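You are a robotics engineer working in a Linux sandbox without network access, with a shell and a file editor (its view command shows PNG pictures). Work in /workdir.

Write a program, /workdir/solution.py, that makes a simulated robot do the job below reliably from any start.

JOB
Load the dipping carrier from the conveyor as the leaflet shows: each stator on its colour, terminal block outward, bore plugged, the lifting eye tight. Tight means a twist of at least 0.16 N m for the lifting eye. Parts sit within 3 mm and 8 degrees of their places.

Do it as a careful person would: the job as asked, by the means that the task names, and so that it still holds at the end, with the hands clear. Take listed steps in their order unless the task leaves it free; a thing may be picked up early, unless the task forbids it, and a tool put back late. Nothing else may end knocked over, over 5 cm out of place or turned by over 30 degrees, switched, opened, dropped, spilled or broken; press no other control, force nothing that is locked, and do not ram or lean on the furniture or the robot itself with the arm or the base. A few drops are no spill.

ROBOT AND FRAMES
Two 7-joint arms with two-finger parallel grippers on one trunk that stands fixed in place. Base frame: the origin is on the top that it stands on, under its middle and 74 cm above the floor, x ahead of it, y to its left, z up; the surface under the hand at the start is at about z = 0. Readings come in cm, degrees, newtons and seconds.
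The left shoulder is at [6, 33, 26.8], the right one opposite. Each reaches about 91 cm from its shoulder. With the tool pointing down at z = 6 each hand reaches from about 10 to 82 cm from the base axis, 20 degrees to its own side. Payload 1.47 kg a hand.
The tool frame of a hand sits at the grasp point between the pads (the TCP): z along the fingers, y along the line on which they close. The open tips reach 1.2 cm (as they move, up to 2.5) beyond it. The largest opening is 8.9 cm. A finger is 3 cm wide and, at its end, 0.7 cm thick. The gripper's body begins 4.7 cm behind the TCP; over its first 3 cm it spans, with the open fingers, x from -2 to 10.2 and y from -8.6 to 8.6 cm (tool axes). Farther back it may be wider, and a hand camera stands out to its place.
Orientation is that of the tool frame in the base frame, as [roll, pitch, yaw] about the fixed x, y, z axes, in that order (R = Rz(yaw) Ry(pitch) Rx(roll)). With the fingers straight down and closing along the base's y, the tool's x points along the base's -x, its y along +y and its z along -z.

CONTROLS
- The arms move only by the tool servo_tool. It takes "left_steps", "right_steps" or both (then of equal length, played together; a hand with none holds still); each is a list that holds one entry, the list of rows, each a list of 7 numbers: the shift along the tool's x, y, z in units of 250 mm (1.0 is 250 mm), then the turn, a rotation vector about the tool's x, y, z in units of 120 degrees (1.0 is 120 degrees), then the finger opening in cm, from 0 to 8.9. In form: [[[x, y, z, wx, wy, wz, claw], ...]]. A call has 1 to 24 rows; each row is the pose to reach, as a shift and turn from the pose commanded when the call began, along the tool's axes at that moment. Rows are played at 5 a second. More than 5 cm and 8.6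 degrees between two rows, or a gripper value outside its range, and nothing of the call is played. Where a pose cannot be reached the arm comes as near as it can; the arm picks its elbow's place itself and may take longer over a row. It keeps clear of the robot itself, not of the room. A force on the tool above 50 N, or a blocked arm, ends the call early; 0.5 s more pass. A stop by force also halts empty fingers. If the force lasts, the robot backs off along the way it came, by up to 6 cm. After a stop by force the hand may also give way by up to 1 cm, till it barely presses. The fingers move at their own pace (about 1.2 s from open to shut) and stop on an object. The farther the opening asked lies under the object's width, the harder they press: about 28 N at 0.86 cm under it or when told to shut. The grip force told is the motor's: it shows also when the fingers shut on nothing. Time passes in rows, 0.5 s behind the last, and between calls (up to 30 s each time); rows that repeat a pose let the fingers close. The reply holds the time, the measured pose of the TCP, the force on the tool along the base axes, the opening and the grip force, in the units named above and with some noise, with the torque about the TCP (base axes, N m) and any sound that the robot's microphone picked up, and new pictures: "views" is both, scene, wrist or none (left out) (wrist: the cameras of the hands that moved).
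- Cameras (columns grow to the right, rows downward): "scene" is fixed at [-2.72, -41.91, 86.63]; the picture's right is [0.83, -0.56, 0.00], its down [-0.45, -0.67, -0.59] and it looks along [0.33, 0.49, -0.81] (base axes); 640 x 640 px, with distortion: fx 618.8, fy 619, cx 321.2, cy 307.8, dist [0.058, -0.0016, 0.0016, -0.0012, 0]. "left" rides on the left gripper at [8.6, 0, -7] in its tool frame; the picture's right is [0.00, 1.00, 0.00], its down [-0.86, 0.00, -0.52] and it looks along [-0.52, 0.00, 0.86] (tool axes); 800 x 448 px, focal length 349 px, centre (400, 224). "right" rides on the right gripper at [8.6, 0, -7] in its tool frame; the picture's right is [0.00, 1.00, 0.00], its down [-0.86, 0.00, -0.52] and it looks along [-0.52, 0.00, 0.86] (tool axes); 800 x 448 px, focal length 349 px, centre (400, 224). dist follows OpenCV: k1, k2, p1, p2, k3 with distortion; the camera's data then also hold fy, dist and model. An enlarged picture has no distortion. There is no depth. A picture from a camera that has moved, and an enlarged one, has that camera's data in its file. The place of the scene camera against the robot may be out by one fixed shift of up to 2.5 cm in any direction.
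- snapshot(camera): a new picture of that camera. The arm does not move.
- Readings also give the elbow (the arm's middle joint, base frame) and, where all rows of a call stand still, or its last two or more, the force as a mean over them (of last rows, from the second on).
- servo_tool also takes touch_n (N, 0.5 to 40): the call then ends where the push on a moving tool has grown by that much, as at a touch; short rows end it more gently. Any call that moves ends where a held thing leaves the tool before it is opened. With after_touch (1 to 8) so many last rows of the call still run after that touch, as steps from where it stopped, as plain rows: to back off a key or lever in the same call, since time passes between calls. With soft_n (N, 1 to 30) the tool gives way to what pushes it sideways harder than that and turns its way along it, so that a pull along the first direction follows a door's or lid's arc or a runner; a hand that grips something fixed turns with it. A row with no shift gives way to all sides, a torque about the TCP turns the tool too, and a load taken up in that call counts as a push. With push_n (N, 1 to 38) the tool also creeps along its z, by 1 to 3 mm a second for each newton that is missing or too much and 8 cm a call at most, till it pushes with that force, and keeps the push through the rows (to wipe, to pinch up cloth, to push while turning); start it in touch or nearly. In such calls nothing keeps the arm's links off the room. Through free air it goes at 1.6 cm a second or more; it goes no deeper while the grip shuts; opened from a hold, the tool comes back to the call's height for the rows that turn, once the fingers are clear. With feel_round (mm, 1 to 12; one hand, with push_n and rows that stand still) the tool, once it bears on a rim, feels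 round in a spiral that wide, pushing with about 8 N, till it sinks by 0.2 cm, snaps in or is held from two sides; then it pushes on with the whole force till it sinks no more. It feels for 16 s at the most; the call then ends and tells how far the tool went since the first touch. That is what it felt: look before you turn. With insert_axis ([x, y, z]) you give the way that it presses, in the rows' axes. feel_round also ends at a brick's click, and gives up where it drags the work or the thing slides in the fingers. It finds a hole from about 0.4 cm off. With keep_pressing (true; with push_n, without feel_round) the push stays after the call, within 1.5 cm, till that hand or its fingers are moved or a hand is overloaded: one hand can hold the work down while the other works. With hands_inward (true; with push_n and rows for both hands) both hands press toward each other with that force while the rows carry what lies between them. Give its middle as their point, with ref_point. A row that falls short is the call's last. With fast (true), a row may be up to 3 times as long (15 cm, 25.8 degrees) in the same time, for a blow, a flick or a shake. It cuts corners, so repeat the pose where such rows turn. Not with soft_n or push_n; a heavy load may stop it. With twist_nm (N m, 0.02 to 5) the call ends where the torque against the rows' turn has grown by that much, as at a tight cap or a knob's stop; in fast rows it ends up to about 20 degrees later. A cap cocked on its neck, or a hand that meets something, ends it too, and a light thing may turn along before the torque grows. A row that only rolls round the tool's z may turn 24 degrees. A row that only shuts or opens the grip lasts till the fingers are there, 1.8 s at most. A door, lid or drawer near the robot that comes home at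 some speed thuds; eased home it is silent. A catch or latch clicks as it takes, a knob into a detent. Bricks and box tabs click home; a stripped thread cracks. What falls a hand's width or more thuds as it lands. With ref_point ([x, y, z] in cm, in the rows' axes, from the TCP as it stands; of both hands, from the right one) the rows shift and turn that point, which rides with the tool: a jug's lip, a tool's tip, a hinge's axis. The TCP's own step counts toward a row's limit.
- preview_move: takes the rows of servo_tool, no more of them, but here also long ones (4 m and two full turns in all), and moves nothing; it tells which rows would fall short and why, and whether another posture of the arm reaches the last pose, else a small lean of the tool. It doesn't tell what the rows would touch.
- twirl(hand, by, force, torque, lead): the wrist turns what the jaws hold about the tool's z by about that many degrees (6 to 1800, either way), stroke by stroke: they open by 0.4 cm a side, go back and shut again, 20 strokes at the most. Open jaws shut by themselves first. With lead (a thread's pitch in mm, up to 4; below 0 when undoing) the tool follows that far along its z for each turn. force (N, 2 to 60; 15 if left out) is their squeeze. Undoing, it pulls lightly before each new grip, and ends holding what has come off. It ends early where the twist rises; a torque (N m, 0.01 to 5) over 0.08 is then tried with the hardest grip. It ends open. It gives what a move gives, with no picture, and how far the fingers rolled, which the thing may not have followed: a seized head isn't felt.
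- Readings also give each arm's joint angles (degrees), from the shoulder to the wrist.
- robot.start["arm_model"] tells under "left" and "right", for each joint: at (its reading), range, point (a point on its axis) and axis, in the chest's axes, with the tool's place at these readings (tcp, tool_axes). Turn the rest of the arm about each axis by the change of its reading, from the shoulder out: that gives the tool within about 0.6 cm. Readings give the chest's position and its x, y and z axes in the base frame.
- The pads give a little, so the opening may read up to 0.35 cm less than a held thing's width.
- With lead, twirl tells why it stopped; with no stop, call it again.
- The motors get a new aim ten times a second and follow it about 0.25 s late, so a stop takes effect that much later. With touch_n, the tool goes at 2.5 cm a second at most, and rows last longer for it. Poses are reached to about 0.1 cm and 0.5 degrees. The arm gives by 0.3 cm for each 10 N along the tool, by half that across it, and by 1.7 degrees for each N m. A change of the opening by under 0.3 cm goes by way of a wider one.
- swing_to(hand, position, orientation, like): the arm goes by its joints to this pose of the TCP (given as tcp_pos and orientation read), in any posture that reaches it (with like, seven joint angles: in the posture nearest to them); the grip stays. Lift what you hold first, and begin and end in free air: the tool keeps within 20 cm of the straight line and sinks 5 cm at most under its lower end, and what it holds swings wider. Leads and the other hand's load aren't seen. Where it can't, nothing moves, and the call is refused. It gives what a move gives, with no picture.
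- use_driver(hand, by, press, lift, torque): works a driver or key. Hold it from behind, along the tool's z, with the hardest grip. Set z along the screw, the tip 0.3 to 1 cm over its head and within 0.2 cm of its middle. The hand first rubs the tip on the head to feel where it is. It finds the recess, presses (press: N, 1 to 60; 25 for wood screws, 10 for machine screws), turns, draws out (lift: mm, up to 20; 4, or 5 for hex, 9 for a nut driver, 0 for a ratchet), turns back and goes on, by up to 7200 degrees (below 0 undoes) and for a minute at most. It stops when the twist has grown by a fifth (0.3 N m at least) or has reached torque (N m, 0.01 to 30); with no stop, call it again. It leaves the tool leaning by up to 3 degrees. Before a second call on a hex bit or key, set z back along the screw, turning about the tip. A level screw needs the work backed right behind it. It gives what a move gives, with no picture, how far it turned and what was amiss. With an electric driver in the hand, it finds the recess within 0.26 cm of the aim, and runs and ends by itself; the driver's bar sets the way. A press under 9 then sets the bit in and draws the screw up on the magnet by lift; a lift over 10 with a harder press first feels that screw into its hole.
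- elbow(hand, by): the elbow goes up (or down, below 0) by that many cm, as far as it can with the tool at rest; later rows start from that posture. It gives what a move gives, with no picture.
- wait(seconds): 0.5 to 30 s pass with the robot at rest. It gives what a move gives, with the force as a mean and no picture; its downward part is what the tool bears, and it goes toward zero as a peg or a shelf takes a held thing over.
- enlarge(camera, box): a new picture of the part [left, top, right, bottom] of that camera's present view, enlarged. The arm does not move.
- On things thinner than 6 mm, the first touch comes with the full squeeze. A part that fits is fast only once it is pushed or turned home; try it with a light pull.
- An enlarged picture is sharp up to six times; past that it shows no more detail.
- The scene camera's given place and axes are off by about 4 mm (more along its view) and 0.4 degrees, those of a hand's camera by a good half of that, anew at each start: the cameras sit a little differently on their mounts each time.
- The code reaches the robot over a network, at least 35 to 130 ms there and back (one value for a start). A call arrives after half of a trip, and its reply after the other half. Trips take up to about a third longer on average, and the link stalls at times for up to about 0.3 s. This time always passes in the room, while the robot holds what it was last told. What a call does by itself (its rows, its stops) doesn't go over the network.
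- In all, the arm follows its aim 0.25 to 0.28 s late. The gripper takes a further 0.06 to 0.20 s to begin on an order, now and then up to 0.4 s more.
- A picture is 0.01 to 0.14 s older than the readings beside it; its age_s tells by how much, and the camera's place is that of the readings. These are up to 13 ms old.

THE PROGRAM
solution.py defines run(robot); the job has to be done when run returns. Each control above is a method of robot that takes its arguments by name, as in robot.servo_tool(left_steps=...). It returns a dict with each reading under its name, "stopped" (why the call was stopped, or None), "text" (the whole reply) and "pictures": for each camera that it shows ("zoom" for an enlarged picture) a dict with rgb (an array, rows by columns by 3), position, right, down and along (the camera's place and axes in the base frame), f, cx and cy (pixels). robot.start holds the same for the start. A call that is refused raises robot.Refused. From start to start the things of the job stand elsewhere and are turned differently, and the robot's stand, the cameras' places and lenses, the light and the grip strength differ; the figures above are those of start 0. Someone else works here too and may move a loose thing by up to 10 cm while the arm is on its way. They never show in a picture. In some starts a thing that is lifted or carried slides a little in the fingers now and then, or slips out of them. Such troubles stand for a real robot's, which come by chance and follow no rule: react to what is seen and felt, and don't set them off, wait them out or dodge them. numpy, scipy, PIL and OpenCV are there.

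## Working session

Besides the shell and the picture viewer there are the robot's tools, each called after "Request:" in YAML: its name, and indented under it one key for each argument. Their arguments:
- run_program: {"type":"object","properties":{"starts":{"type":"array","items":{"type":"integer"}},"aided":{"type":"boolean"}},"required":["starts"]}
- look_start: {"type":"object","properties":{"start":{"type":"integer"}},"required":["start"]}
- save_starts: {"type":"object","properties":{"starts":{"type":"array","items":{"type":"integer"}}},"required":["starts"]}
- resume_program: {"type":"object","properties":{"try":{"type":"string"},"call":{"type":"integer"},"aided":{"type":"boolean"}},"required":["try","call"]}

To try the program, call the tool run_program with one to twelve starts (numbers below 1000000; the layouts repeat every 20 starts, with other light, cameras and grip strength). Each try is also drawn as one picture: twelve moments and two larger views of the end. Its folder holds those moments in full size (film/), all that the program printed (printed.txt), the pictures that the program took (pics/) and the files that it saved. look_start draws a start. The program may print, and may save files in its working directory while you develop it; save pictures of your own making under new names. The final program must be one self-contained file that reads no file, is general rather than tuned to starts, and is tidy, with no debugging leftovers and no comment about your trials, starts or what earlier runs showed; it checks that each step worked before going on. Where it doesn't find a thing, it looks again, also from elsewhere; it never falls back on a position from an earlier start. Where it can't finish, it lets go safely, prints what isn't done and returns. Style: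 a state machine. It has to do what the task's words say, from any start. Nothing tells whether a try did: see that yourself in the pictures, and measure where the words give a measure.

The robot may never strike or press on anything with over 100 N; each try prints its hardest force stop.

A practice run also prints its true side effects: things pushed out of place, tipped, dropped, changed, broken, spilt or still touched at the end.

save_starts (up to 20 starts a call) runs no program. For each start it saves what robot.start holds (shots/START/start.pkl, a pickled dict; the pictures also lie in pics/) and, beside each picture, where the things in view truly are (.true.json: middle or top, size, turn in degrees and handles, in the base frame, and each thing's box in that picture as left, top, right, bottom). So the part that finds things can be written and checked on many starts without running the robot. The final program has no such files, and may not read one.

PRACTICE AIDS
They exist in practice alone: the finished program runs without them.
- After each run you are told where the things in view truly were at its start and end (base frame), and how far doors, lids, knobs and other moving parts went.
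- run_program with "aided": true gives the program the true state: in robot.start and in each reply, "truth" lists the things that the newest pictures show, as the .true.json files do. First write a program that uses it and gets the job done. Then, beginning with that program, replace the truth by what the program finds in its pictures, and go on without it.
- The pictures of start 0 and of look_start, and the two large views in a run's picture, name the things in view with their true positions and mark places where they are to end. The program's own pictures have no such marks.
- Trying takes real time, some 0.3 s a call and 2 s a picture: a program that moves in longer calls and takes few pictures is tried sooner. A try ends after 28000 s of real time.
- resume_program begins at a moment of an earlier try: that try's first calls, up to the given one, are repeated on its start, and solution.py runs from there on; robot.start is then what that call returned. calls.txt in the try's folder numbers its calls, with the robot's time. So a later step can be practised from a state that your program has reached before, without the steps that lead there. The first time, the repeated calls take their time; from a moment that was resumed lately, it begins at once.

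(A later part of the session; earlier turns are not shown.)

```bash
cd /workdir && cat build.sh && wc -l src/* && cat src/a_head.py src/g_job.py
```

```text
#!/bin/bash
# build.sh [extra dev files...]
cd /workdir
python3 - "$@" <<'PY'
import glob,sys
s='\n\n\n'.join(open(f).read().strip('\n') for f in sorted(glob.glob('src/[a-z]_*.py')))+'\n'
open('final.py','w').write(s)
for f in sys.argv[1:]: s+=open(f).read()
open('solution.py','w').write(s); compile(s,'solution.py','exec'); print(len(open('final.py').readlines()),'lines')
PY
  121 src/a_head.py
  232 src/b_models.py
  275 src/c_vision.py
  252 src/d_scene.py
  289 src/e_hand.py
  143 src/f_plan.py
  404 src/g_job.py
 1716 total
"""Load the dipping carrier: four stators, a plug in each bore, then the lifting eye.

Things are found by fitting their shapes to the hand cameras' pictures. A state machine
(class Job) takes the leaflet's steps in order and checks each by touch and by sight.
Lengths are in cm, angles in degrees, and poses are 4 x 4 matrices in the base frame.
"""
from collections import Counter, namedtuple
from contextlib import suppress
from copy import copy
from functools import lru_cache

import cv2
import numpy as np
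from scipy import ndimage
from scipy.optimize import least_squares
from scipy.spatial import KDTree
from scipy.spatial.transform import Rotation

# The leaflet's order, with each seat's bearing on the carrier.
SEATS = {'blue': -45, 'red': 135, 'green': 45, 'yellow': -135}
SEAT_RADIUS = 6.8
PLATE_TOP = 0.7
PIN_HEIGHT = 2.2
POST_TOP = 8.8
STUD_TOP = 9.9
PALLET_TOP = 6.3
PALLET_PITCH = 8.85
LEVELS = (0.0, PLATE_TOP, PALLET_TOP)
TABLE = ((-12, 78), (-70, 80))

CAMERA_PLACE = (8.56, 0.0, -7.0)
CAMERA_PITCH = 31.13
SHOULDERS = {'left': np.array([6.0, 33.0]), 'right': np.array([6.0, -33.0])}
WIDEST = 8.9
UP = np.array([0.0, 0.0, 1.0])


# ---------------------------------------------------------------- geometry

def frame(position=(0, 0, 0), turn=(0, 0, 0)):
    """Pose (or stack of poses) from a position and a rotation vector."""
    position, turn = np.broadcast_arrays(np.asarray(position, float), np.asarray(turn, float))
    pose = np.tile(np.eye(4), position.shape[:-1] + (1, 1))
    pose[..., :3, :3] = Rotation.from_rotvec(np.radians(turn)).as_matrix()
    pose[..., :3, 3] = position
    return pose


def standing(x, y, z, yaw=0.0):
    return frame((x, y, z), (0, 0, yaw))


def spun(angles):
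    """A turn about z, or a stack of them."""
    return frame(turn=np.multiply.outer(angles, UP))


def invert(pose):
    return np.linalg.inv(pose)


def rotate(pose, vectors):
    return vectors @ np.swapaxes(pose[..., :3, :3], -1, -2)


def transform(pose, points):
    return rotate(pose, np.atleast_2d(points)) + pose[..., None, :3, 3]


def length(vectors):
    return np.sqrt(dot(vectors, vectors))


def dot(a, b):
    return np.einsum('...i,...i', a, b)


def unit(vectors):
    return vectors / np.maximum(length(vectors), 1e-9)[..., None]


def wrap(angle):
    return (angle + 180.0) % 360.0 - 180.0


def bearing(vector):
    return np.degrees(np.arctan2(vector[1], vector[0]))


def toward(angle):
    angle = np.radians(angle)
    return np.stack([np.cos(angle), np.sin(angle), np.zeros_like(angle)], -1)


def turn_of(pose):
    return Rotation.from_matrix(pose[:3, :3]).as_rotvec(degrees=True)


def tilt_of(pose):
    return np.degrees(np.arccos(np.clip(pose[..., 2, 2], -1, 1)))


def shifted(pose, shift):
    return frame(shift) @ pose


def apart(pose, other, distance, angle):
    change = invert(pose) @ other
    return length(change[:3, 3]) > distance or length(turn_of(change)) > angle


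def steps(low, high, spacing):
    """Midpoints of equal cells, about `spacing` long, that fill the range."""
    count = max(1, round((high - low) / spacing))
    return low + (np.arange(count) + 0.5) * (high - low) / count


def grid(*axes):
    return np.stack(np.meshgrid(*axes, indexing='ij'), -1).reshape(-1, len(axes))


# ---------------------------------------------------------------- the job

# Stations (x, y, yaw, tilt) from which the table is looked over, for the left hand.
OVERVIEWS = [(30, 50, 10, 22), (38, 28, 0, 22), (22, 15, -25, 15), (30, 6, -50, 25)]
OUTSKIRTS = [(48, 30, 0, 25), (46, 54, 20, 25), (14, 60, 80, 15), (14, 8, -80, 10)]

# Heights of a part's foot above its goal: where it is carried to, and where it starts to go in.
HOVER = {'stator': 10.4, 'plug': 10.4, 'eye': 4.6}
ENTRY = {'stator': 2.4, 'plug': 6.6, 'eye': 1.5}
# The heights at which the foot may come to rest when it has gone in.
HOME = {'stator': (-0.6, 0.6), 'plug': (-0.8, 1.5), 'eye': (0.2, 1.4)}
SIDESTEPS = [*0.13 * toward(np.arange(0, 360, 90)), *0.28 * toward(np.arange(0, 360, 45))]

STILL_SEATED = (0.35, 6.5)
THREAD_PITCH = 0.125
THREAD_START = 108
TIGHT = 0.28
MOST_TRIES = 14
MOST_TROUBLES = 25

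Step = namedtuple('Step', 'kind colour')
STEPS = [Step(kind, colour) for kind in ('stator', 'plug') for colour in SEATS]
EYE_STEP = Step('eye', None)


class Job:
    """The state machine. Each state is a method that returns the next state."""

    def __init__(self, robot):
        self.robot, self.scene = robot, Scene()
        self.hands = [Hand(robot, side, self.scene) for side in ('right', 'left')]
        self.hand = self.hands[0]
        self.step = self.part = self.grasp = self.boxed_in = None
        self.stage, self.tries, self.troubles = 'stator', Counter(), 0

    def run(self):
        state = self.survey
        while state:
            try:
                state = state()
            except (Trouble, self.robot.Refused) as trouble:
                print(f'{state.__name__}: {trouble}')
                self.troubles += 1
                state = self.recover if self.troubles < MOST_TROUBLES else self.finish

    # States

    def survey(self):
        """Look over the table with each hand, true its camera on the carrier, find the rest."""
        scene, views = self.scene, []
        for hand in self.hands:
            hand.rise(HIGH)
        for hand in self.hands:
            self.use(hand)
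            own = self.overview(OVERVIEWS)
            if scene.carrier.pose is None and not scene.find(scene.carrier, own):
                own += self.overview(OUTSKIRTS)
                if not scene.find(scene.carrier, own):
                    self.hands.reverse()
                    raise Trouble('the carrier is not in sight')
            centre = scene.carrier.pose[:3, 3]
            for wrist in (-115, 115):
                tool = viewpoint(centre, 39, hand.azimuth(centre) + wrist, 10)
                if hand.travel(raised(tool, HIGH - 2)):
                    own.append(hand.look())
            scene.calibrate(hand.camera, own)
            views += own
        for thing in scene.missing():
            scene.find(thing, views)
        return self.choose

    def choose(self):
        """Take the leaflet's first open step and a part for it."""
        scene = self.scene
        if scene.missing():
            return self.search
        scene.place_conveyor()
        self.note_seats()
        steps_left = self.open_steps()
        if self.stage != self.next_stage():
            return self.inspect if self.may_try('inspect') else self.finish
        if not steps_left:
            return self.finish
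        self.step = steps_left[0]
        spare = [part for part in self.parts_for(self.step) if not part.seat]
        if self.boxed_in:
            self.part = self.boxed_in
        elif self.part not in spare:
            self.part = min(spare, key=lambda part: length(part.middle - scene.carrier.middle))
        if self.step.kind == 'plug':
            self.step = max((step for step in steps_left if step.kind == 'plug'),
                            key=lambda step: length(self.goal(step)[:3, 3] - self.part.middle))
        return self.approach if self.may_try(self.part) else self.finish

    def search(self):
        """Look for a missing thing: where it was last, then from ever more places."""
        thing, views = self.scene.missing()[0], []
        if not self.may_try(('search', thing)):
            return self.finish
        thing.lose()
        place = self.scene.carrier.middle if thing.last_pose is None else thing.last_seen
        for hand in self.hands_near(place):
            self.use(hand)
            for stations in (None, OVERVIEWS, OUTSKIRTS):
                views += (self.overview(stations) if stations
                          else hand.look_around(place * (1, 1, 0) + 3 * UP, 34))
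                if self.scene.find(thing, views, thoroughly=True) and self.examine(thing):
                    return self.choose
                self.use(hand)
        print(f'The {thing.name} is nowhere in sight.')
        self.tries['search', thing] += MOST_TRIES // 2
        return self.choose

    def approach(self):
        """Bring a hand over the part and see that it is still there."""
        part = self.part
        purposes = (STAND, LAY) if self.boxed_in else (MOUNT, STAND, LAY)
        for hand in self.hands_near(part.middle):
            self.use(hand)
            plan = plan_grasp(hand, part, self.goal(self.step), purposes)
            if plan:
                break
        else:
            return self.make_room
        self.grasp, way = plan
        hand.follow(way)
        view, before = hand.look(), part.pose
        if not self.scene.track(part, [view]):
            part.lose()
        self.scene.review(view)
        if self.scene.missing() or apart(before, part.pose, 0.6, 8):
            return self.choose
        return self.pick

    def make_room(self):
        """Have the nearest part set aside from one that the fingers can't get to."""
        part = self.part
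        part.failed_tools.clear()
        neighbour = self.scene.neighbour(part)
        if not neighbour or self.boxed_in not in (None, part):
            part.doubted = True
            self.tries[part] += MOST_TRIES // 4
            raise Trouble(f'no hand can get at the {part.name}')
        self.part, self.boxed_in = neighbour, part
        return self.approach

    def pick(self):
        """Close the fingers on the part and lift it."""
        hand, part, grasp = self.hand, self.part, self.grasp
        tool = part.pose @ grasp.relative
        part.failed_tools.append(tool)
        hand.move(backed(tool, APPROACH - 1))
        if hand.feel(tool, 5) and apart(hand.tool, tool, 0.35, 3):
            part.lose()
            raise Trouble(f'the fingers have met something on their way to the {part.name}')
        hand.grip(grasp.width - 1.4)
        if abs(hand.width - grasp.width) > 0.4:
            part.lose()
            raise Trouble(f'the fingers have closed to {hand.width} cm, not on the {part.name}')
        error = invert(hand.tool) @ tool
        error = frame(error[:3, 3] * (1, 0, 1), turn_of(error) * (0, 1, 0))
        hand.held, hand.hold = part, error @ invert(grasp.relative)
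        on_stud = part.kind == 'eye' and self.fills(part, EYE_STEP, 1.3, 10)
        if hand.feel(shifted(hand.aim, 2.5 * UP), 5 if on_stud else 12):
            hand.feel(tool, 12)
            if on_stud:
                return self.run_down
            hand.release(grasp.opening)
            part.lose()
            raise Trouble(f'the {part.name} is stuck')
        part.failed_tools.clear()
        part.seat = None
        if part is self.boxed_in:
            self.boxed_in = None
        return self.carry if grasp.purpose == MOUNT else self.set_aside

    def carry(self):
        """Take the part to a safe height over its goal."""
        hand = self.hand
        for tool in mounting_tools(hand, self.goal(self.step)):
            there = length((tool - hand.aim)[:2, 3]) < 0.5 and not apart(tool, hand.aim, 4, 45)
            if there or hand.travel(shifted(tool, HOVER[self.part.kind] * UP), [tool]):
                return self.insert
        return self.set_aside

    def set_aside(self):
        """Put the held part on a free place, to take it anew."""
        hand, part = self.hand, self.part
        cloud = self.scene.cloud(part)
        for tool in resting_tools(hand, self.grasp):
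            fresh = all(apart(other, tool, 10, 45) for other in part.failed_tools)
            if fresh and tool_gap(tool, self.grasp.opening, cloud) > 0.15:
                way = hand.route(shifted(tool, (SAG + 0.5) * UP), [tool])
                if way:
                    break
        else:
            part.failed_tools.clear()
            raise Trouble(f'there is no place to put the {part.name} down')
        part.failed_tools.append(tool)
        hand.follow(way)
        hand.feel(shifted(tool, -1.0 * UP), 4, 0.3)
        part.failed_tools.clear()
        self.let_go()
        self.examine(part)
        return self.choose

    def insert(self):
        """Line the part up by sight and lower it until it touches."""
        hand, scene, kind = self.hand, self.scene, self.part.kind
        for height in (ENTRY[kind], ENTRY[kind] - 0.1):
            view = hand.look()
            if not hand.follow_slide(view):
                print(f'The {self.part.name} sits askew in the fingers.')
                return self.set_aside
            target = scene.stators[self.step.colour] if kind == 'plug' else scene.carrier
            if not scene.centre(target, view):
                target.doubted = True
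                raise Trouble(f'the {target.name} is not where it was')
            tool = min(mounting_tools(hand, self.goal(self.step)),
                       key=lambda option: length(turn_of(invert(hand.aim) @ option)))
            blocked = hand.move(shifted(tool, height * UP), touch_n=8)
        if blocked or not self.lower_home(tool):
            print(f'The {self.part.name} has not gone in.')
            hand.move(shifted(tool, HOVER[kind] * UP))
            return self.set_aside
        if kind == 'eye':
            return self.start_thread
        self.let_go()
        return self.verify

    def verify(self):
        """See where the part has come to stand."""
        self.part.pose = self.goal(self.step)
        if not (self.scene.track(self.part, [self.hand.look()]) and self.fills(self.part, self.step)):
            self.examine(self.part)
        return self.choose

    def start_thread(self):
        """Turn the eye on under a light push, and pull to feel that the thread has caught."""
        hand = self.hand
        for _ in range(3):
            hand.roll(170, push_n=4)
            rest = hand.aim
            if hand.feel(shifted(rest, 0.6 * UP), 5, 0.15):
                hand.move(rest)
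                return self.run_down
            hand.roll(-170)
            hand.feel(shifted(hand.aim, -1.0 * UP), 5, 0.2)
        hand.feel(shifted(hand.aim, 2 * UP), 10)
        return self.set_aside

    def run_down(self):
        """Screw the eye down by half turns until the twist rises."""
        hand = self.hand
        for _ in range(14):
            self.regrip()
            if hand.roll(180, twist_nm=0.15):
                return self.tighten
            hand.move(shifted(hand.aim, -THREAD_PITCH / 2 * UP))
        self.let_go()
        raise Trouble('the lifting eye does not come tight')

    def tighten(self):
        """Turn on in small steps until the twist, read at rest, is well above what is asked."""
        hand = self.hand
        self.regrip()
        for _ in range(16):
            hand.roll(3)
            if hand.twist() >= TIGHT:
                self.let_go()
                self.part.pose = standing(*self.goal(EYE_STEP)[:3, 3], yaw_of(hand.tool))
                self.part.seat = EYE_STEP
                return self.choose
        return self.run_down if self.may_try('tighten') else self.finish

    def inspect(self):
        """After each kind of part, look the carrier over; whatever is amiss is done again."""
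        scene = self.scene
        views = self.hand.look_around(scene.carrier.middle, 28)
        if not (views and scene.track(scene.carrier, views)):
            scene.carrier.lose()
            return self.choose
        for part in scene.parts:
            if part.seat and not scene.track(part, views):
                part.lose()
            if part.seat and not self.fills(part, part.seat, *STILL_SEATED):
                part.seat = None
        self.stage = self.next_stage()
        return self.choose

    def recover(self):
        """Get back to a state with an empty hand in free air."""
        hand = self.hand
        if hand.held:
            hand.rise(hand.aim[2, 3] + 5)
            return self.set_aside
        hand.grip(max(hand.width + 1.0, 3.0))
        hand.rise(max(hand.aim[2, 3], 20))
        return self.choose if all(h.camera.calibrated for h in self.hands) else self.survey

    def finish(self):
        """Leave nothing in the hands, take them away, and tell what isn't done."""
        for hand in sorted(self.hands, key=lambda hand: hand is not self.hand):
            try:
                if hand.held:
                    hand.feel(shifted(hand.aim, -hand.aim[2, 3] * UP), 4)
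                    self.let_go()
                hand.park()
            except (Trouble, self.robot.Refused) as trouble:
                print(f'finish: {trouble}')
        names = {'stator': 'the {} stator is not on its seat', 'plug': 'the {} bore is not plugged',
                 'eye': 'the lifting eye is not tight'}
        undone = [names[step.kind].format(step.colour) for step in self.open_steps()]
        print(f'Not done: {"; ".join(undone)}.' if undone else 'The carrier is loaded.')

    # The leaflet's steps

    def goal(self, step):
        if step.kind == 'plug':
            return self.scene.stators[step.colour].pose
        place = seat_place(step.colour) if step.colour else standing(0, 0, POST_TOP, THREAD_START)
        return self.scene.carrier.pose @ place

    def parts_for(self, step):
        return [part for part in self.scene.parts if part.kind == step.kind
                and (part.kind != 'stator' or part.colour == step.colour)]

    def open_steps(self):
        done = [part.seat for part in self.scene.parts]
        return [step for step in STEPS + [EYE_STEP] if step not in done]

    def next_stage(self):
        return next((step.kind for step in self.open_steps()), None)

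    def fills(self, part, step, distance=0.27, angle=4.5):
        error = invert(self.goal(step._replace(kind='stator'))) @ part.pose
        turn = length(turn_of(error)) if part.kind == 'stator' else tilt_of(error)
        return length(error[:3, 3]) < distance and turn < angle

    def note_seats(self):
        for step in self.open_steps():
            for part in self.parts_for(step):
                if step != EYE_STEP and not part.seat and self.fills(part, step):
                    part.seat = step

    def may_try(self, what):
        self.tries[what] += 1
        return self.tries[what] <= MOST_TRIES

    # Shared moves

    def hands_near(self, place):
        return sorted(self.hands, key=lambda hand: hand.radius(place) - 15 * (hand is self.hand))

    def use(self, hand):
        for other in self.hands:
            if other is not hand or other.wound_up:
                self.hand = other
                other.park()
        self.hand = hand

    def overview(self, stations):
        hand = self.hand
        return [hand.look() for station in stations if hand.travel(hand.station(*station))]

    def examine(self, thing):
        """Look closely at a thing from several sides; it is lost if it isn't there."""
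        self.use(self.hands_near(thing.middle)[0])
        views = self.hand.look_around(thing.middle, 19 + thing.shape.reach)
        if not (views and self.scene.examine(thing, views)):
            thing.lose()
        return thing.pose is not None

    def lower_home(self, tool):
        """Lower the held part till it touches; if that is too early, try a little to the sides."""
        hand, (low, high) = self.hand, HOME[self.part.kind]
        touched = hand.feel(shifted(tool, low * UP), 6, 0.35)
        for offset in SIDESTEPS:
            height = (hand.tool - tool)[2, 3]
            if height < high:
                return touched
            hand.move(shifted(tool, offset + (height + 0.5) * UP))
            touched = hand.feel(shifted(tool, offset + low * UP), 7, 0.35)
        return False

    def let_go(self):
        hand = self.hand
        hand.release(min(self.grasp.opening, self.grasp.width + 1.2))
        hand.move(backed(hand.aim, APPROACH))

    def regrip(self):
        """Take the eye's ring again half a turn back, if the wrist has room for that."""
        hand = self.hand
        if hand.wrist + 180 > WRIST_LIMIT:
            return
        hand.release(5.8)
        hand.roll(-180, 22)
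        hand.grip(0)
        if abs(hand.width - self.grasp.width) > 0.4:
            raise Trouble('the fingers have missed the ring of the lifting eye')


def run(robot):
    Job(robot).run()
```

```bash
cd /workdir && cat src/e_hand.py src/f_plan.py; cat dev/x_wig.py; cat dev/t14.py
```

```text
# ---------------------------------------------------------------- the hands

DOWN = frame(turn=(180, 0, 0))
WRIST_LIMIT = 160
FOREARM_TWIST = 24
UPPER_ARM_TWIST = 90
PARK_POSTURE = [-46, -47, 0, 140, 0, 75, 0]
HIGH = 33.0
SAG = 2.5  # Room that is kept under a carried part, in case it slides down in the fingers.


class Trouble(Exception):
    """A step has gone wrong."""


def tool_pose(position, yaw, tilt=0.0):
    """Fingers down and the camera toward `yaw`; a positive tilt raises the camera's side."""
    return frame(position, yaw * UP) @ DOWN @ frame(turn=(0, tilt, 0))


def yaw_of(tool):
    return bearing([tool[..., 0, 0] - tool[..., 1, 1], tool[..., 1, 0] + tool[..., 0, 1]])


def viewpoint(point, distance, yaw, tilt):
    """The tool's pose from which its camera sees a point just clear of the fingers."""
    sight = transform(CAMERA_MOUNT, distance * unit(np.array([0, -0.15, 1])))[0]
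    return tool_pose(point, yaw, tilt) @ frame(-sight)


def backed(tool, distance):
    return tool @ frame(-distance * UP)


def raised(pose, height):
    return shifted(pose, max(0.0, height - pose[2, 3]) * UP)


def tool_gap(tool, opening, cloud):
    """How far the gripper, and the wrist when it hangs low, keep from the cloud and the table."""
    gap = gripper_shape(round(opening, 1)).gap(tool, cloud)
    return min(gap, WRIST.gap(tool, cloud)) if tilt_of(tool @ DOWN) > 35 else gap


def line(corners, stride, turn=8.0):
    """Poses along the corners, at most `stride` cm and `turn` degrees apart."""
    poses = []
    for start, end in zip(corners, corners[1:]):
        change = invert(start) @ end
        count = 1 + int(max(length(change[:3, 3]) / stride, length(turn_of(change)) / turn))
        share = np.arange(1, count + 1)[:, None] / count
        poses += list(start @ frame(share * change[:3, 3], share * turn_of(change)))
    return poses


class Hand:
    """An arm with its gripper and camera. `aim` is the pose that it was last commanded to,
    `held` the part in its fingers and `hold` that part's pose in the tool's frame."""

    def __init__(self, robot, side, scene):
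        self.robot, self.side, self.scene = robot, side, scene
        self.readings = robot.start
        self.shoulder = SHOULDERS[side]
        self.outward = np.sign(self.shoulder[1])
        self.camera = Camera()
        self.aim, self.opening = self.tool, WIDEST
        self.held = self.hold = None

    def read(self, name):
        return np.array(self.readings[f'{self.side}_{name}'])

    @property
    def tool(self):
        turn = Rotation.from_euler('xyz', self.read('orientation'), degrees=True)
        return frame(self.read('tcp_pos'), turn.as_rotvec(degrees=True))

    @property
    def width(self):
        return float(self.read('grip_width'))

    @property
    def wrist(self):
        """The present wrist angle, on the same side of a half turn as the last joint."""
        joint = self.outward * self.read('joint angles')[6]
        return joint + wrap(self.wrist_at(self.aim) - joint)

    @property
    def wound_up(self):
        return abs(self.read('joint angles')[2]) > UPPER_ARM_TWIST

    def wrist_at(self, tool):
        return wrap(yaw_of(tool) - self.azimuth(tool[..., :3, 3]))

    def azimuth(self, points):
        return bearing((points[..., :2] - self.shoulder).T)

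    def radius(self, points):
        return length(points[..., :2] - self.shoulder)

    def slack(self, tools):
        """How far the wrist is from being cramped against the arm's column."""
        return self.radius(backed(tools, 25)[..., :3, 3]) - 23

    def strain(self, tools):
        """How awkward poses are for the arm: 0 is easy, above 3 hardly possible."""
        slack, wrist = self.slack(tools), abs(self.wrist_at(tools)) / WRIST_LIMIT
        return (wrist ** 2 + 10 * (wrist > 1) + (tilt_of(tools @ DOWN) / 45) ** 2
                + 4 * ramp(slack, 0, -12) ** 2 + 4 * ramp(slack, 35, 49))

    def look(self):
        picture = self.robot.snapshot(camera=self.side)['pictures'][self.side]
        view = View(picture, self.camera, self.width)
        self.camera.note(view, self.tool)
        return view

    def check_hold(self, gone):
        part = self.held
        part.pose = self.tool @ self.hold
        if gone or self.width < self.opening + 0.35:
            self.held = None
            part.lose()
            raise Trouble(f'the {part.name} has left the fingers')

    def follow_slide(self, view):
        """Correct the hold if a view shows that the part has slid down or turned. False if it
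        doesn't show how the part sits in the fingers."""
        part, pose = self.held, self.tool @ self.hold
        spread = (0.1, 0.02, 0.4, 0.3, 3, 4) if part.kind == 'stator' else (0, 0, 0.4, 0, 0, 0)
        fitter = Fitter(part.shape, [view], spread, axes=tool_pose(0, yaw_of(self.tool)))
        match = fitter.refine(fitter.evolve(shifted(pose, steps(-SAG, 0.4, 0.05)[:, None] * UP)))
        change = invert(pose) @ match.pose
        if match.worth < 0.4:
            return False
        sunk = (pose - match.pose)[2, 3] > 0.25 and match.worth > fitter.assess(pose).worth + 0.1
        if sunk or abs(turn_of(change)[2]) > 2:
            print(f'The {part.name} has slid in the fingers.')
            self.hold, part.pose = self.hold @ change, match.pose
        return True

    # Moving

    def rows(self, poses):
        rows, turn = [], np.zeros(3)
        for change in invert(self.aim) @ np.array(poses):
            short = turn_of(change)
            long = short - 360 * unit(short)
            turn = short if length(short - turn) <= length(long - turn) else long
            rows.append([*change[:3, 3] / 25, *turn / 120, self.opening])
        return {f'{self.side}_steps': [np.array(rows).tolist()]}

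    def reaches(self, poses):
        try:
            return 'fall short' not in self.robot.preview_move(**self.rows(poses))['text']
        except self.robot.Refused:
            return False

    def play(self, poses, **options):
        """Go through the poses. True if a touch or a twist, as asked for, has ended that."""
        for batch in np.array_split(poses, 1 + (len(poses) - 1) // 22):
            start = self.aim
            self.readings = self.robot.servo_tool(**self.rows(batch), **options)
            stopped = self.readings['stopped'] or ''
            error = invert(batch[-1]) @ self.tool
            self.aim = self.tool
            if self.held:
                self.check_hold('left the tool' in stopped)
            if "row's line" in stopped:
                way = unit((batch[-1] - start)[:3, 3])
                self.aim = shifted(start, way * dot(way, (self.tool - start)[:3, 3]))
            if 'asked' in stopped:
                return True
            if stopped or length(error[:3, 3]) > 1.2 or length(turn_of(error)) > 3:
                raise Trouble(stopped or f'the {self.side} arm has fallen short')
            if 'push_n' not in options:
                self.aim = batch[-1] @ frame(0.12 * error[:3, 3], 0.12 * turn_of(error))
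        return False

    def move(self, end, stride=1.5, **options):
        return self.play(line([self.aim, end], stride) + [end] * 2, **options)

    def feel(self, end, force, stride=0.5):
        """Move straight to a pose, or until the push has grown by `force`; True at a touch."""
        return self.play(line([self.aim, end], stride), touch_n=force)

    def roll(self, angle, pace=8.0, **options):
        """Turn about the tool's z; a positive angle is clockwise from above."""
        angles = np.linspace(0, angle, 2 + int(abs(angle) / pace))[1:]
        return self.play(self.aim @ spun(angles), **options)

    def grip(self, opening):
        self.opening = float(np.clip(opening, 0, WIDEST))
        self.play([self.aim] * 3)

    def release(self, opening):
        self.held = None
        self.grip(opening)

    def twist(self):
        """The torque against a clockwise turn, as the median of several readings."""
        return np.median([self.robot.wait(seconds=0.5)[f'{self.side}_moment'][2]
                          for _ in range(5)])

    # Finding a way

    def gap(self, tool, cloud, sags=(0,)):
        """How far the gripper and what it holds keep from the cloud at a pose."""
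        gaps = [self.held.shape.gap(shifted(tool @ self.hold, -sag * UP), cloud)
                for sag in sags if self.held]
        return min([tool_gap(tool, max(self.width, self.opening), cloud), *gaps])

    def sweep(self, start, end):
        """Corners of a way that keeps off the arm's column and within the wrist's range."""
        ends = []
        for tool, wrist in ((start, self.wrist), (end, self.wrist_at(end))):
            place = tool[:3, 3]
            lean = spun(-self.azimuth(place)) @ tool @ DOWN @ spun(-wrist)
            ends.append([*place, *turn_of(lean), wrist, min(self.radius(place), 24)])
        change = np.subtract(*ends)
        count = 2 + int(max(length(change[:3]) / 7, abs(change[6]) / 24))
        corners = []
        for values in np.linspace(*ends, min(count, 18)):
            place, lean, (wrist, least) = np.split(values, [3, 6])
            azimuth = self.azimuth(place)
            place = place + toward(azimuth) * max(0, least - self.radius(place))
            corners.append(frame(place, azimuth * UP) @ frame(turn=lean) @ tool_pose(0, wrist))
        return corners

    def route(self, end, onward=()):
        """The lowest clear way to a pose, if the arm can take it and go `onward`; else None."""
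        cloud, ways = self.scene.cloud(self.held), []
        wanted = min(1.0, self.gap(end, cloud) - 0.1)
        if wanted < 0:
            return None
        for height in np.arange(min(self.aim[2, 3], end[2, 3]), HIGH + 8, 1.5):
            way = self.sweep(raised(self.aim, height), raised(end, height))
            gap = min(self.gap(tool, cloud, (0, SAG)) for tool in way[:1] + line(way, 2.0))
            ways.append((gap, way))
            if gap >= wanted:
                break
        gap, way = max(ways, key=lambda option: round(option[0], 1))
        return [*way, end] if gap >= 0 and self.reaches([*way, end, *onward]) else None

    def follow(self, way):
        self.play(line([self.aim, *way], 2.5 if self.held else 4.0) + way[-1:] * 2)
        if abs(self.read('joint angles')[4]) > FOREARM_TWIST and self.slack(self.aim) > 3:
            self.readings = self.robot.elbow(hand=self.side, by=20)

    def travel(self, end, onward=()):
        way = self.route(end, onward)
        if way:
            self.follow(way)
        return bool(way)

    def rise(self, height):
        """Straight up, or as far as the arm gets."""
        for lower in (0, 3, 6, 9):
            end = raised(self.aim, height - lower)
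            if self.reaches([end]):
                self.move(end, 3.0)
                return

    def station(self, x, y, yaw, tilt=25.0):
        """A pose high above the table, given for the left hand and mirrored for the right."""
        return tool_pose((x, y * self.outward, HIGH), yaw * self.outward, tilt)

    def park(self):
        """Go out of the other arm's way; by the joints if the arm is wound up or stuck."""
        end, self.opening = self.station(26, 54, 45, 10), WIDEST
        stuck = apart(self.aim, end, 1, 5) and not self.travel(end)
        if stuck:
            self.rise(HIGH + 6)
        if stuck or self.wound_up:
            angles = Rotation.from_matrix(end[:3, :3]).as_euler('xyz', degrees=True)
            with suppress(self.robot.Refused):
                self.readings = self.robot.swing_to(hand=self.side, position=end[:3, 3].tolist(),
                                                    orientation=angles.tolist(), like=PARK_POSTURE)
                self.aim = self.tool

    def look_around(self, point, distance):
        """Views of a point from up to three sides."""
        self.opening = WIDEST
        views = []
        for wrist in np.array([115, 0, -115]) * (1 if self.wrist > 0 else -1):
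            for farther, share in grid((0, 6, 14), (1, 0.5)):
                yaw = self.azimuth(point) + share * wrist
                if self.travel(viewpoint(point, distance + farther, yaw, farther - 8)):
                    views.append(self.look())
                    break
        return views
# ---------------------------------------------------------------- choosing grasps and places

# Where the pads may close on a part: its width there, the height on its axis, how far the tips
# may go past that point, the tool's bearings about the axis (None: any), and whether they close
# on its two ends. Each kind's first grip is the one that it is mounted with.
Grip = namedtuple('Grip', 'width height depth spins endways', defaults=(None, False))
GRIPS = {'stator': [Grip(5.4, 3.1, 1.35), Grip(4.9, 2.5, 1.0, range(-100, 101, 10), True),
                    Grip(6.0, 3.05, 1.0, range(160, 201, 10), True)],
         'plug': [Grip(1.6, 6.3, 0.9), Grip(2.9, 3.3, 1.0), Grip(7.15, 3.57, 0.9, None, True)],
         'eye': [Grip(0.9, 3.36, 1.5, (0, 180)), Grip(4.3, 3.36, 1.0, (90, 270)),
                 Grip(2.6, 0.6, 0.8)]}

# What a grasp is good for, best first: to mount the part, to stand it on the table for a new
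# grasp, or only to lay it there. `tilt` is the tool's when the part stands or lies.
MOUNT, STAND, LAY = range(3)
APPROACH = 6.0
Grasp = namedtuple('Grasp', 'cost purpose relative tilt width opening')


def table_gap(tools, opening):
    corners = np.vstack([box.lattice(1, []) for box in gripper_shape(opening).solids])
    return transform(tools, corners)[..., 2].min(-1)


def grasp_grid(part, grip, purpose):
    """The spins, pitches, rolls, side offsets and depths at which a grip is tried."""
    spins = grip.spins or bearing(part.pose[2, :2]) + np.arange(0, 360, 15)
    pitches, rolls = ((90,), (-90, 90)) if grip.endways else (range(-180, 180, 10), (0,))
    sides, depths = (-1.1, 0, 1.1), (grip.depth, 0.4)
    if purpose == MOUNT and part.kind == 'plug':
        pitches, depths = range(-30, 31, 10), (grip.depth, 0.65)
    elif purpose == MOUNT:
        spins, pitches, sides, depths = (0, 180), (0,), (0,), depths[:1]
    elif purpose == STAND and part.kind == 'stator':  # It is too heavy for the pads' edges.
        sides, depths = (0,), depths[:1]
    return grid(spins, pitches, rolls, sides, depths).T


def grasp_options(hand, part, goal, purpose):
    """Grasps that keep off the table and suit the purpose, the easiest first."""
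    options = []
    for rank, grip in enumerate(GRIPS[part.kind][:1 if purpose == MOUNT else None]):
        spin, pitch, roll, side, depth = grasp_grid(part, grip, purpose)
        pads = frame(np.column_stack([side, 0 * side, depth - tip_reach(grip.width)]))
        relative = (frame(grip.height * UP, spin[:, None] * UP) @ DOWN
                    @ frame(turn=pitch[:, None] * toward(90)) @ spun(roll) @ pads)
        tools = part.pose @ relative
        tilt = pitch - 90 * np.sign(pitch) * (purpose == LAY)
        height = min(part.shape.size) / 2 if purpose == LAY else grip.height
        resting = frame(height * UP) @ DOWN @ frame(turn=tilt[:, None] * toward(90)) @ pads
        weakness = 0.2 * abs(side) + 0.7 * (grip.depth - depth)
        cost = (hand.strain(tools) + (tilt / 45) ** 2 + 2 * abs(tools[:, 2, 1]) + 0.2 * rank
                + weakness * (5 if part.kind == 'stator' else 1))
        if purpose == MOUNT and part.kind == 'stator':
            cost += hand.strain(goal @ relative)
        usable = ((cost < 8) & (table_gap(tools, grip.width) > 0.1)
                  & (abs(tilt) <= 60) & (table_gap(resting, grip.width) > 0.2))
        options += [Grasp(cost[k], purpose, relative[k], tilt[k], grip.width, None)
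                    for k in np.flatnonzero(usable)]
    return sorted(options, key=lambda grasp: grasp.cost)


def clear_grasps(part, options, cloud):
    """Those options that the fingers can get to, with the opening for it, the best first."""
    own = np.insert(transform(part.pose, part.shape.points), 3, 0, 1)
    grasps = []
    for grasp in options[:900]:
        tool = part.pose @ grasp.relative
        shut = gripper_shape(round(grasp.width + 0.4, 1))
        if shut.gap(tool, cloud) < 0.1 or shut.gap(tool, own) < 0.1:
            continue
        for spare in (1.9, 0.8):
            opening = min(grasp.width + spare, WIDEST)
            gap = min(tool_gap(backed(tool, distance), opening, cloud)
                      for distance in np.linspace(0, APPROACH, 4))
            if gap > 0.1:
                cost = grasp.cost + ramp(gap, 1.0, 0) + 0.5 * (spare < 1)
                grasps.append(grasp._replace(cost=cost, opening=opening))
        if len(grasps) > 200:
            break
    return sorted(grasps, key=lambda grasp: grasp.cost)


def plan_grasp(hand, part, goal, purposes):
    """The best grasp that the arm can reach and the way to its approach, or None."""
    cloud = hand.scene.cloud(part)
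    for purpose in purposes:
        if purpose == LAY:  # The last resort does with less margin.
            cloud[:, 3] *= 0.25
        refused = list(part.failed_tools)
        for grasp in clear_grasps(part, grasp_options(hand, part, goal, purpose), cloud):
            tool = part.pose @ grasp.relative
            if len(refused) > 25 or not all(apart(other, tool, 4, 8) for other in refused):
                continue
            hand.opening = grasp.opening
            way = hand.route(backed(tool, APPROACH), [tool, shifted(tool, 7 * UP)])
            if way:
                return grasp, way
            refused.append(tool)
    return None


def free_places(hand, walls):
    """Places on the table with room around them and in the hand's easy reach, the best first."""
    places = hand.scene.carrier.pose[:3, 3] + grid(steps(-20, 26, 3), steps(-48, 48, 3), [0])
    columns = np.min([length(places[:, :2] - column) for column in SHOULDERS.values()], 0)
    places = places[(columns > 26) & (hand.radius(places) < 49)]
    room = walls.query(places[:, :2])[0]
    cost = (0.1 * length(places - hand.aim[:3, 3]) + 0.1 * abs(hand.radius(places) - 38)
            - np.minimum(room, 13))
    return places[room > 5][np.argsort(cost[room > 5])]


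def resting_tools(hand, grasp):
    """Tool poses at which the held part stands or lies on a free place, the best first.
    A part is laid with its top toward the arm and with room to roll."""
    walls = KDTree(hand.scene.cloud(hand.held)[:, :2])
    for place in free_places(hand, walls)[:12:3]:
        azimuth = hand.azimuth(place)
        tools = np.array([tool_pose(place, azimuth + wrist, grasp.tilt)
                          for wrist in steps(-150, 150, 20)])
        poses = tools @ hand.hold
        lowest = transform(poses[0], hand.held.shape.points)[:, 2].min()
        cost = hand.strain(tools) + abs(hand.wrist_at(tools) - hand.wrist) / 200
        if grasp.purpose == LAY:
            tracks = place + np.multiply.outer(steps(-14, 14, 4), np.cross(poses[:, :3, 2], UP))
            room = walls.query(tracks[..., :2])[0].min(0)
            cost += dot(poses[:, :3, 2], toward(azimuth)) + 8 * ramp(room, 10, 0)
        yield from shifted(tools, -lowest * UP)[np.argsort(cost)]


def mounting_tools(hand, goal):
    """Tool poses at which the held part is at its goal, the best first."""
    tools = (goal @ invert(hand.hold))[None]
    if hand.held.kind == 'plug':
        spins = bearing(goal[:3, 0]) - yaw_of(tools[0]) + np.array([0, 180])
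    elif hand.held.kind == 'eye':
        wrist = hand.wrist_at(tools[0])
        spins = np.array([np.clip(wrist % 180, 30, 150), 90]) - wrist
    else:
        return tools
    tools = goal @ spun(spins) @ invert(hand.hold)
    return tools if hand.held.kind == 'eye' else tools[np.argsort(hand.strain(tools))]


def run(robot):
    h = Hand(robot, 'right', Scene()); h.opening = 0; a = h.aim
    print(h.tool[:3, 3], yaw_of(h.tool))
    for k in range(3):
        h.play(h.aim @ spun(np.array([4, 4, -4, -4, 0, 0])), push_n=4)
        print(h.tool[:3, 3], round(yaw_of(h.tool), 1), h.read('force'))
    print('caught', h.feel(shifted(h.aim, 0.6 * UP), 5, 0.15), h.tool[:3, 3])
import glob,re,pickle,sys
for D in sorted(sum([glob.glob('/workdir/runs/'+a) for a in sys.argv[1:]],[])):
    try: T=open(D+'/log.txt').read()
    except: continue
    if 'TIGHTEN' not in T: continue
    i=T.rindex('INSERT lifting'); T=T[i:]
    m=re.findall(r'view (\d+) (\w+) \[.*?\] yaw (\S+)',T); n=int(m[1][0])
    tr=lambda n:[t['yaw'] for t in pickle.load(open(f'{D}/v{n:03d}.pkl','rb'))['truth'] if 'eye' in t['name']]
    z=re.findall(r'stop: .*?\[\S+, \S+, (\S+)\]',T)
    tw=re.findall(r'twist (\S+) yaw (\S+) z (\S+)',T)
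    print(D[14:],m[1][1],'start',tr(n),'end',tr(int(m[-1][0])),'slid' if 'slid' in T else '','z',z[:3],[(round(float(a),2),round(float(b))) for a,b,c in tw][-6:])
```

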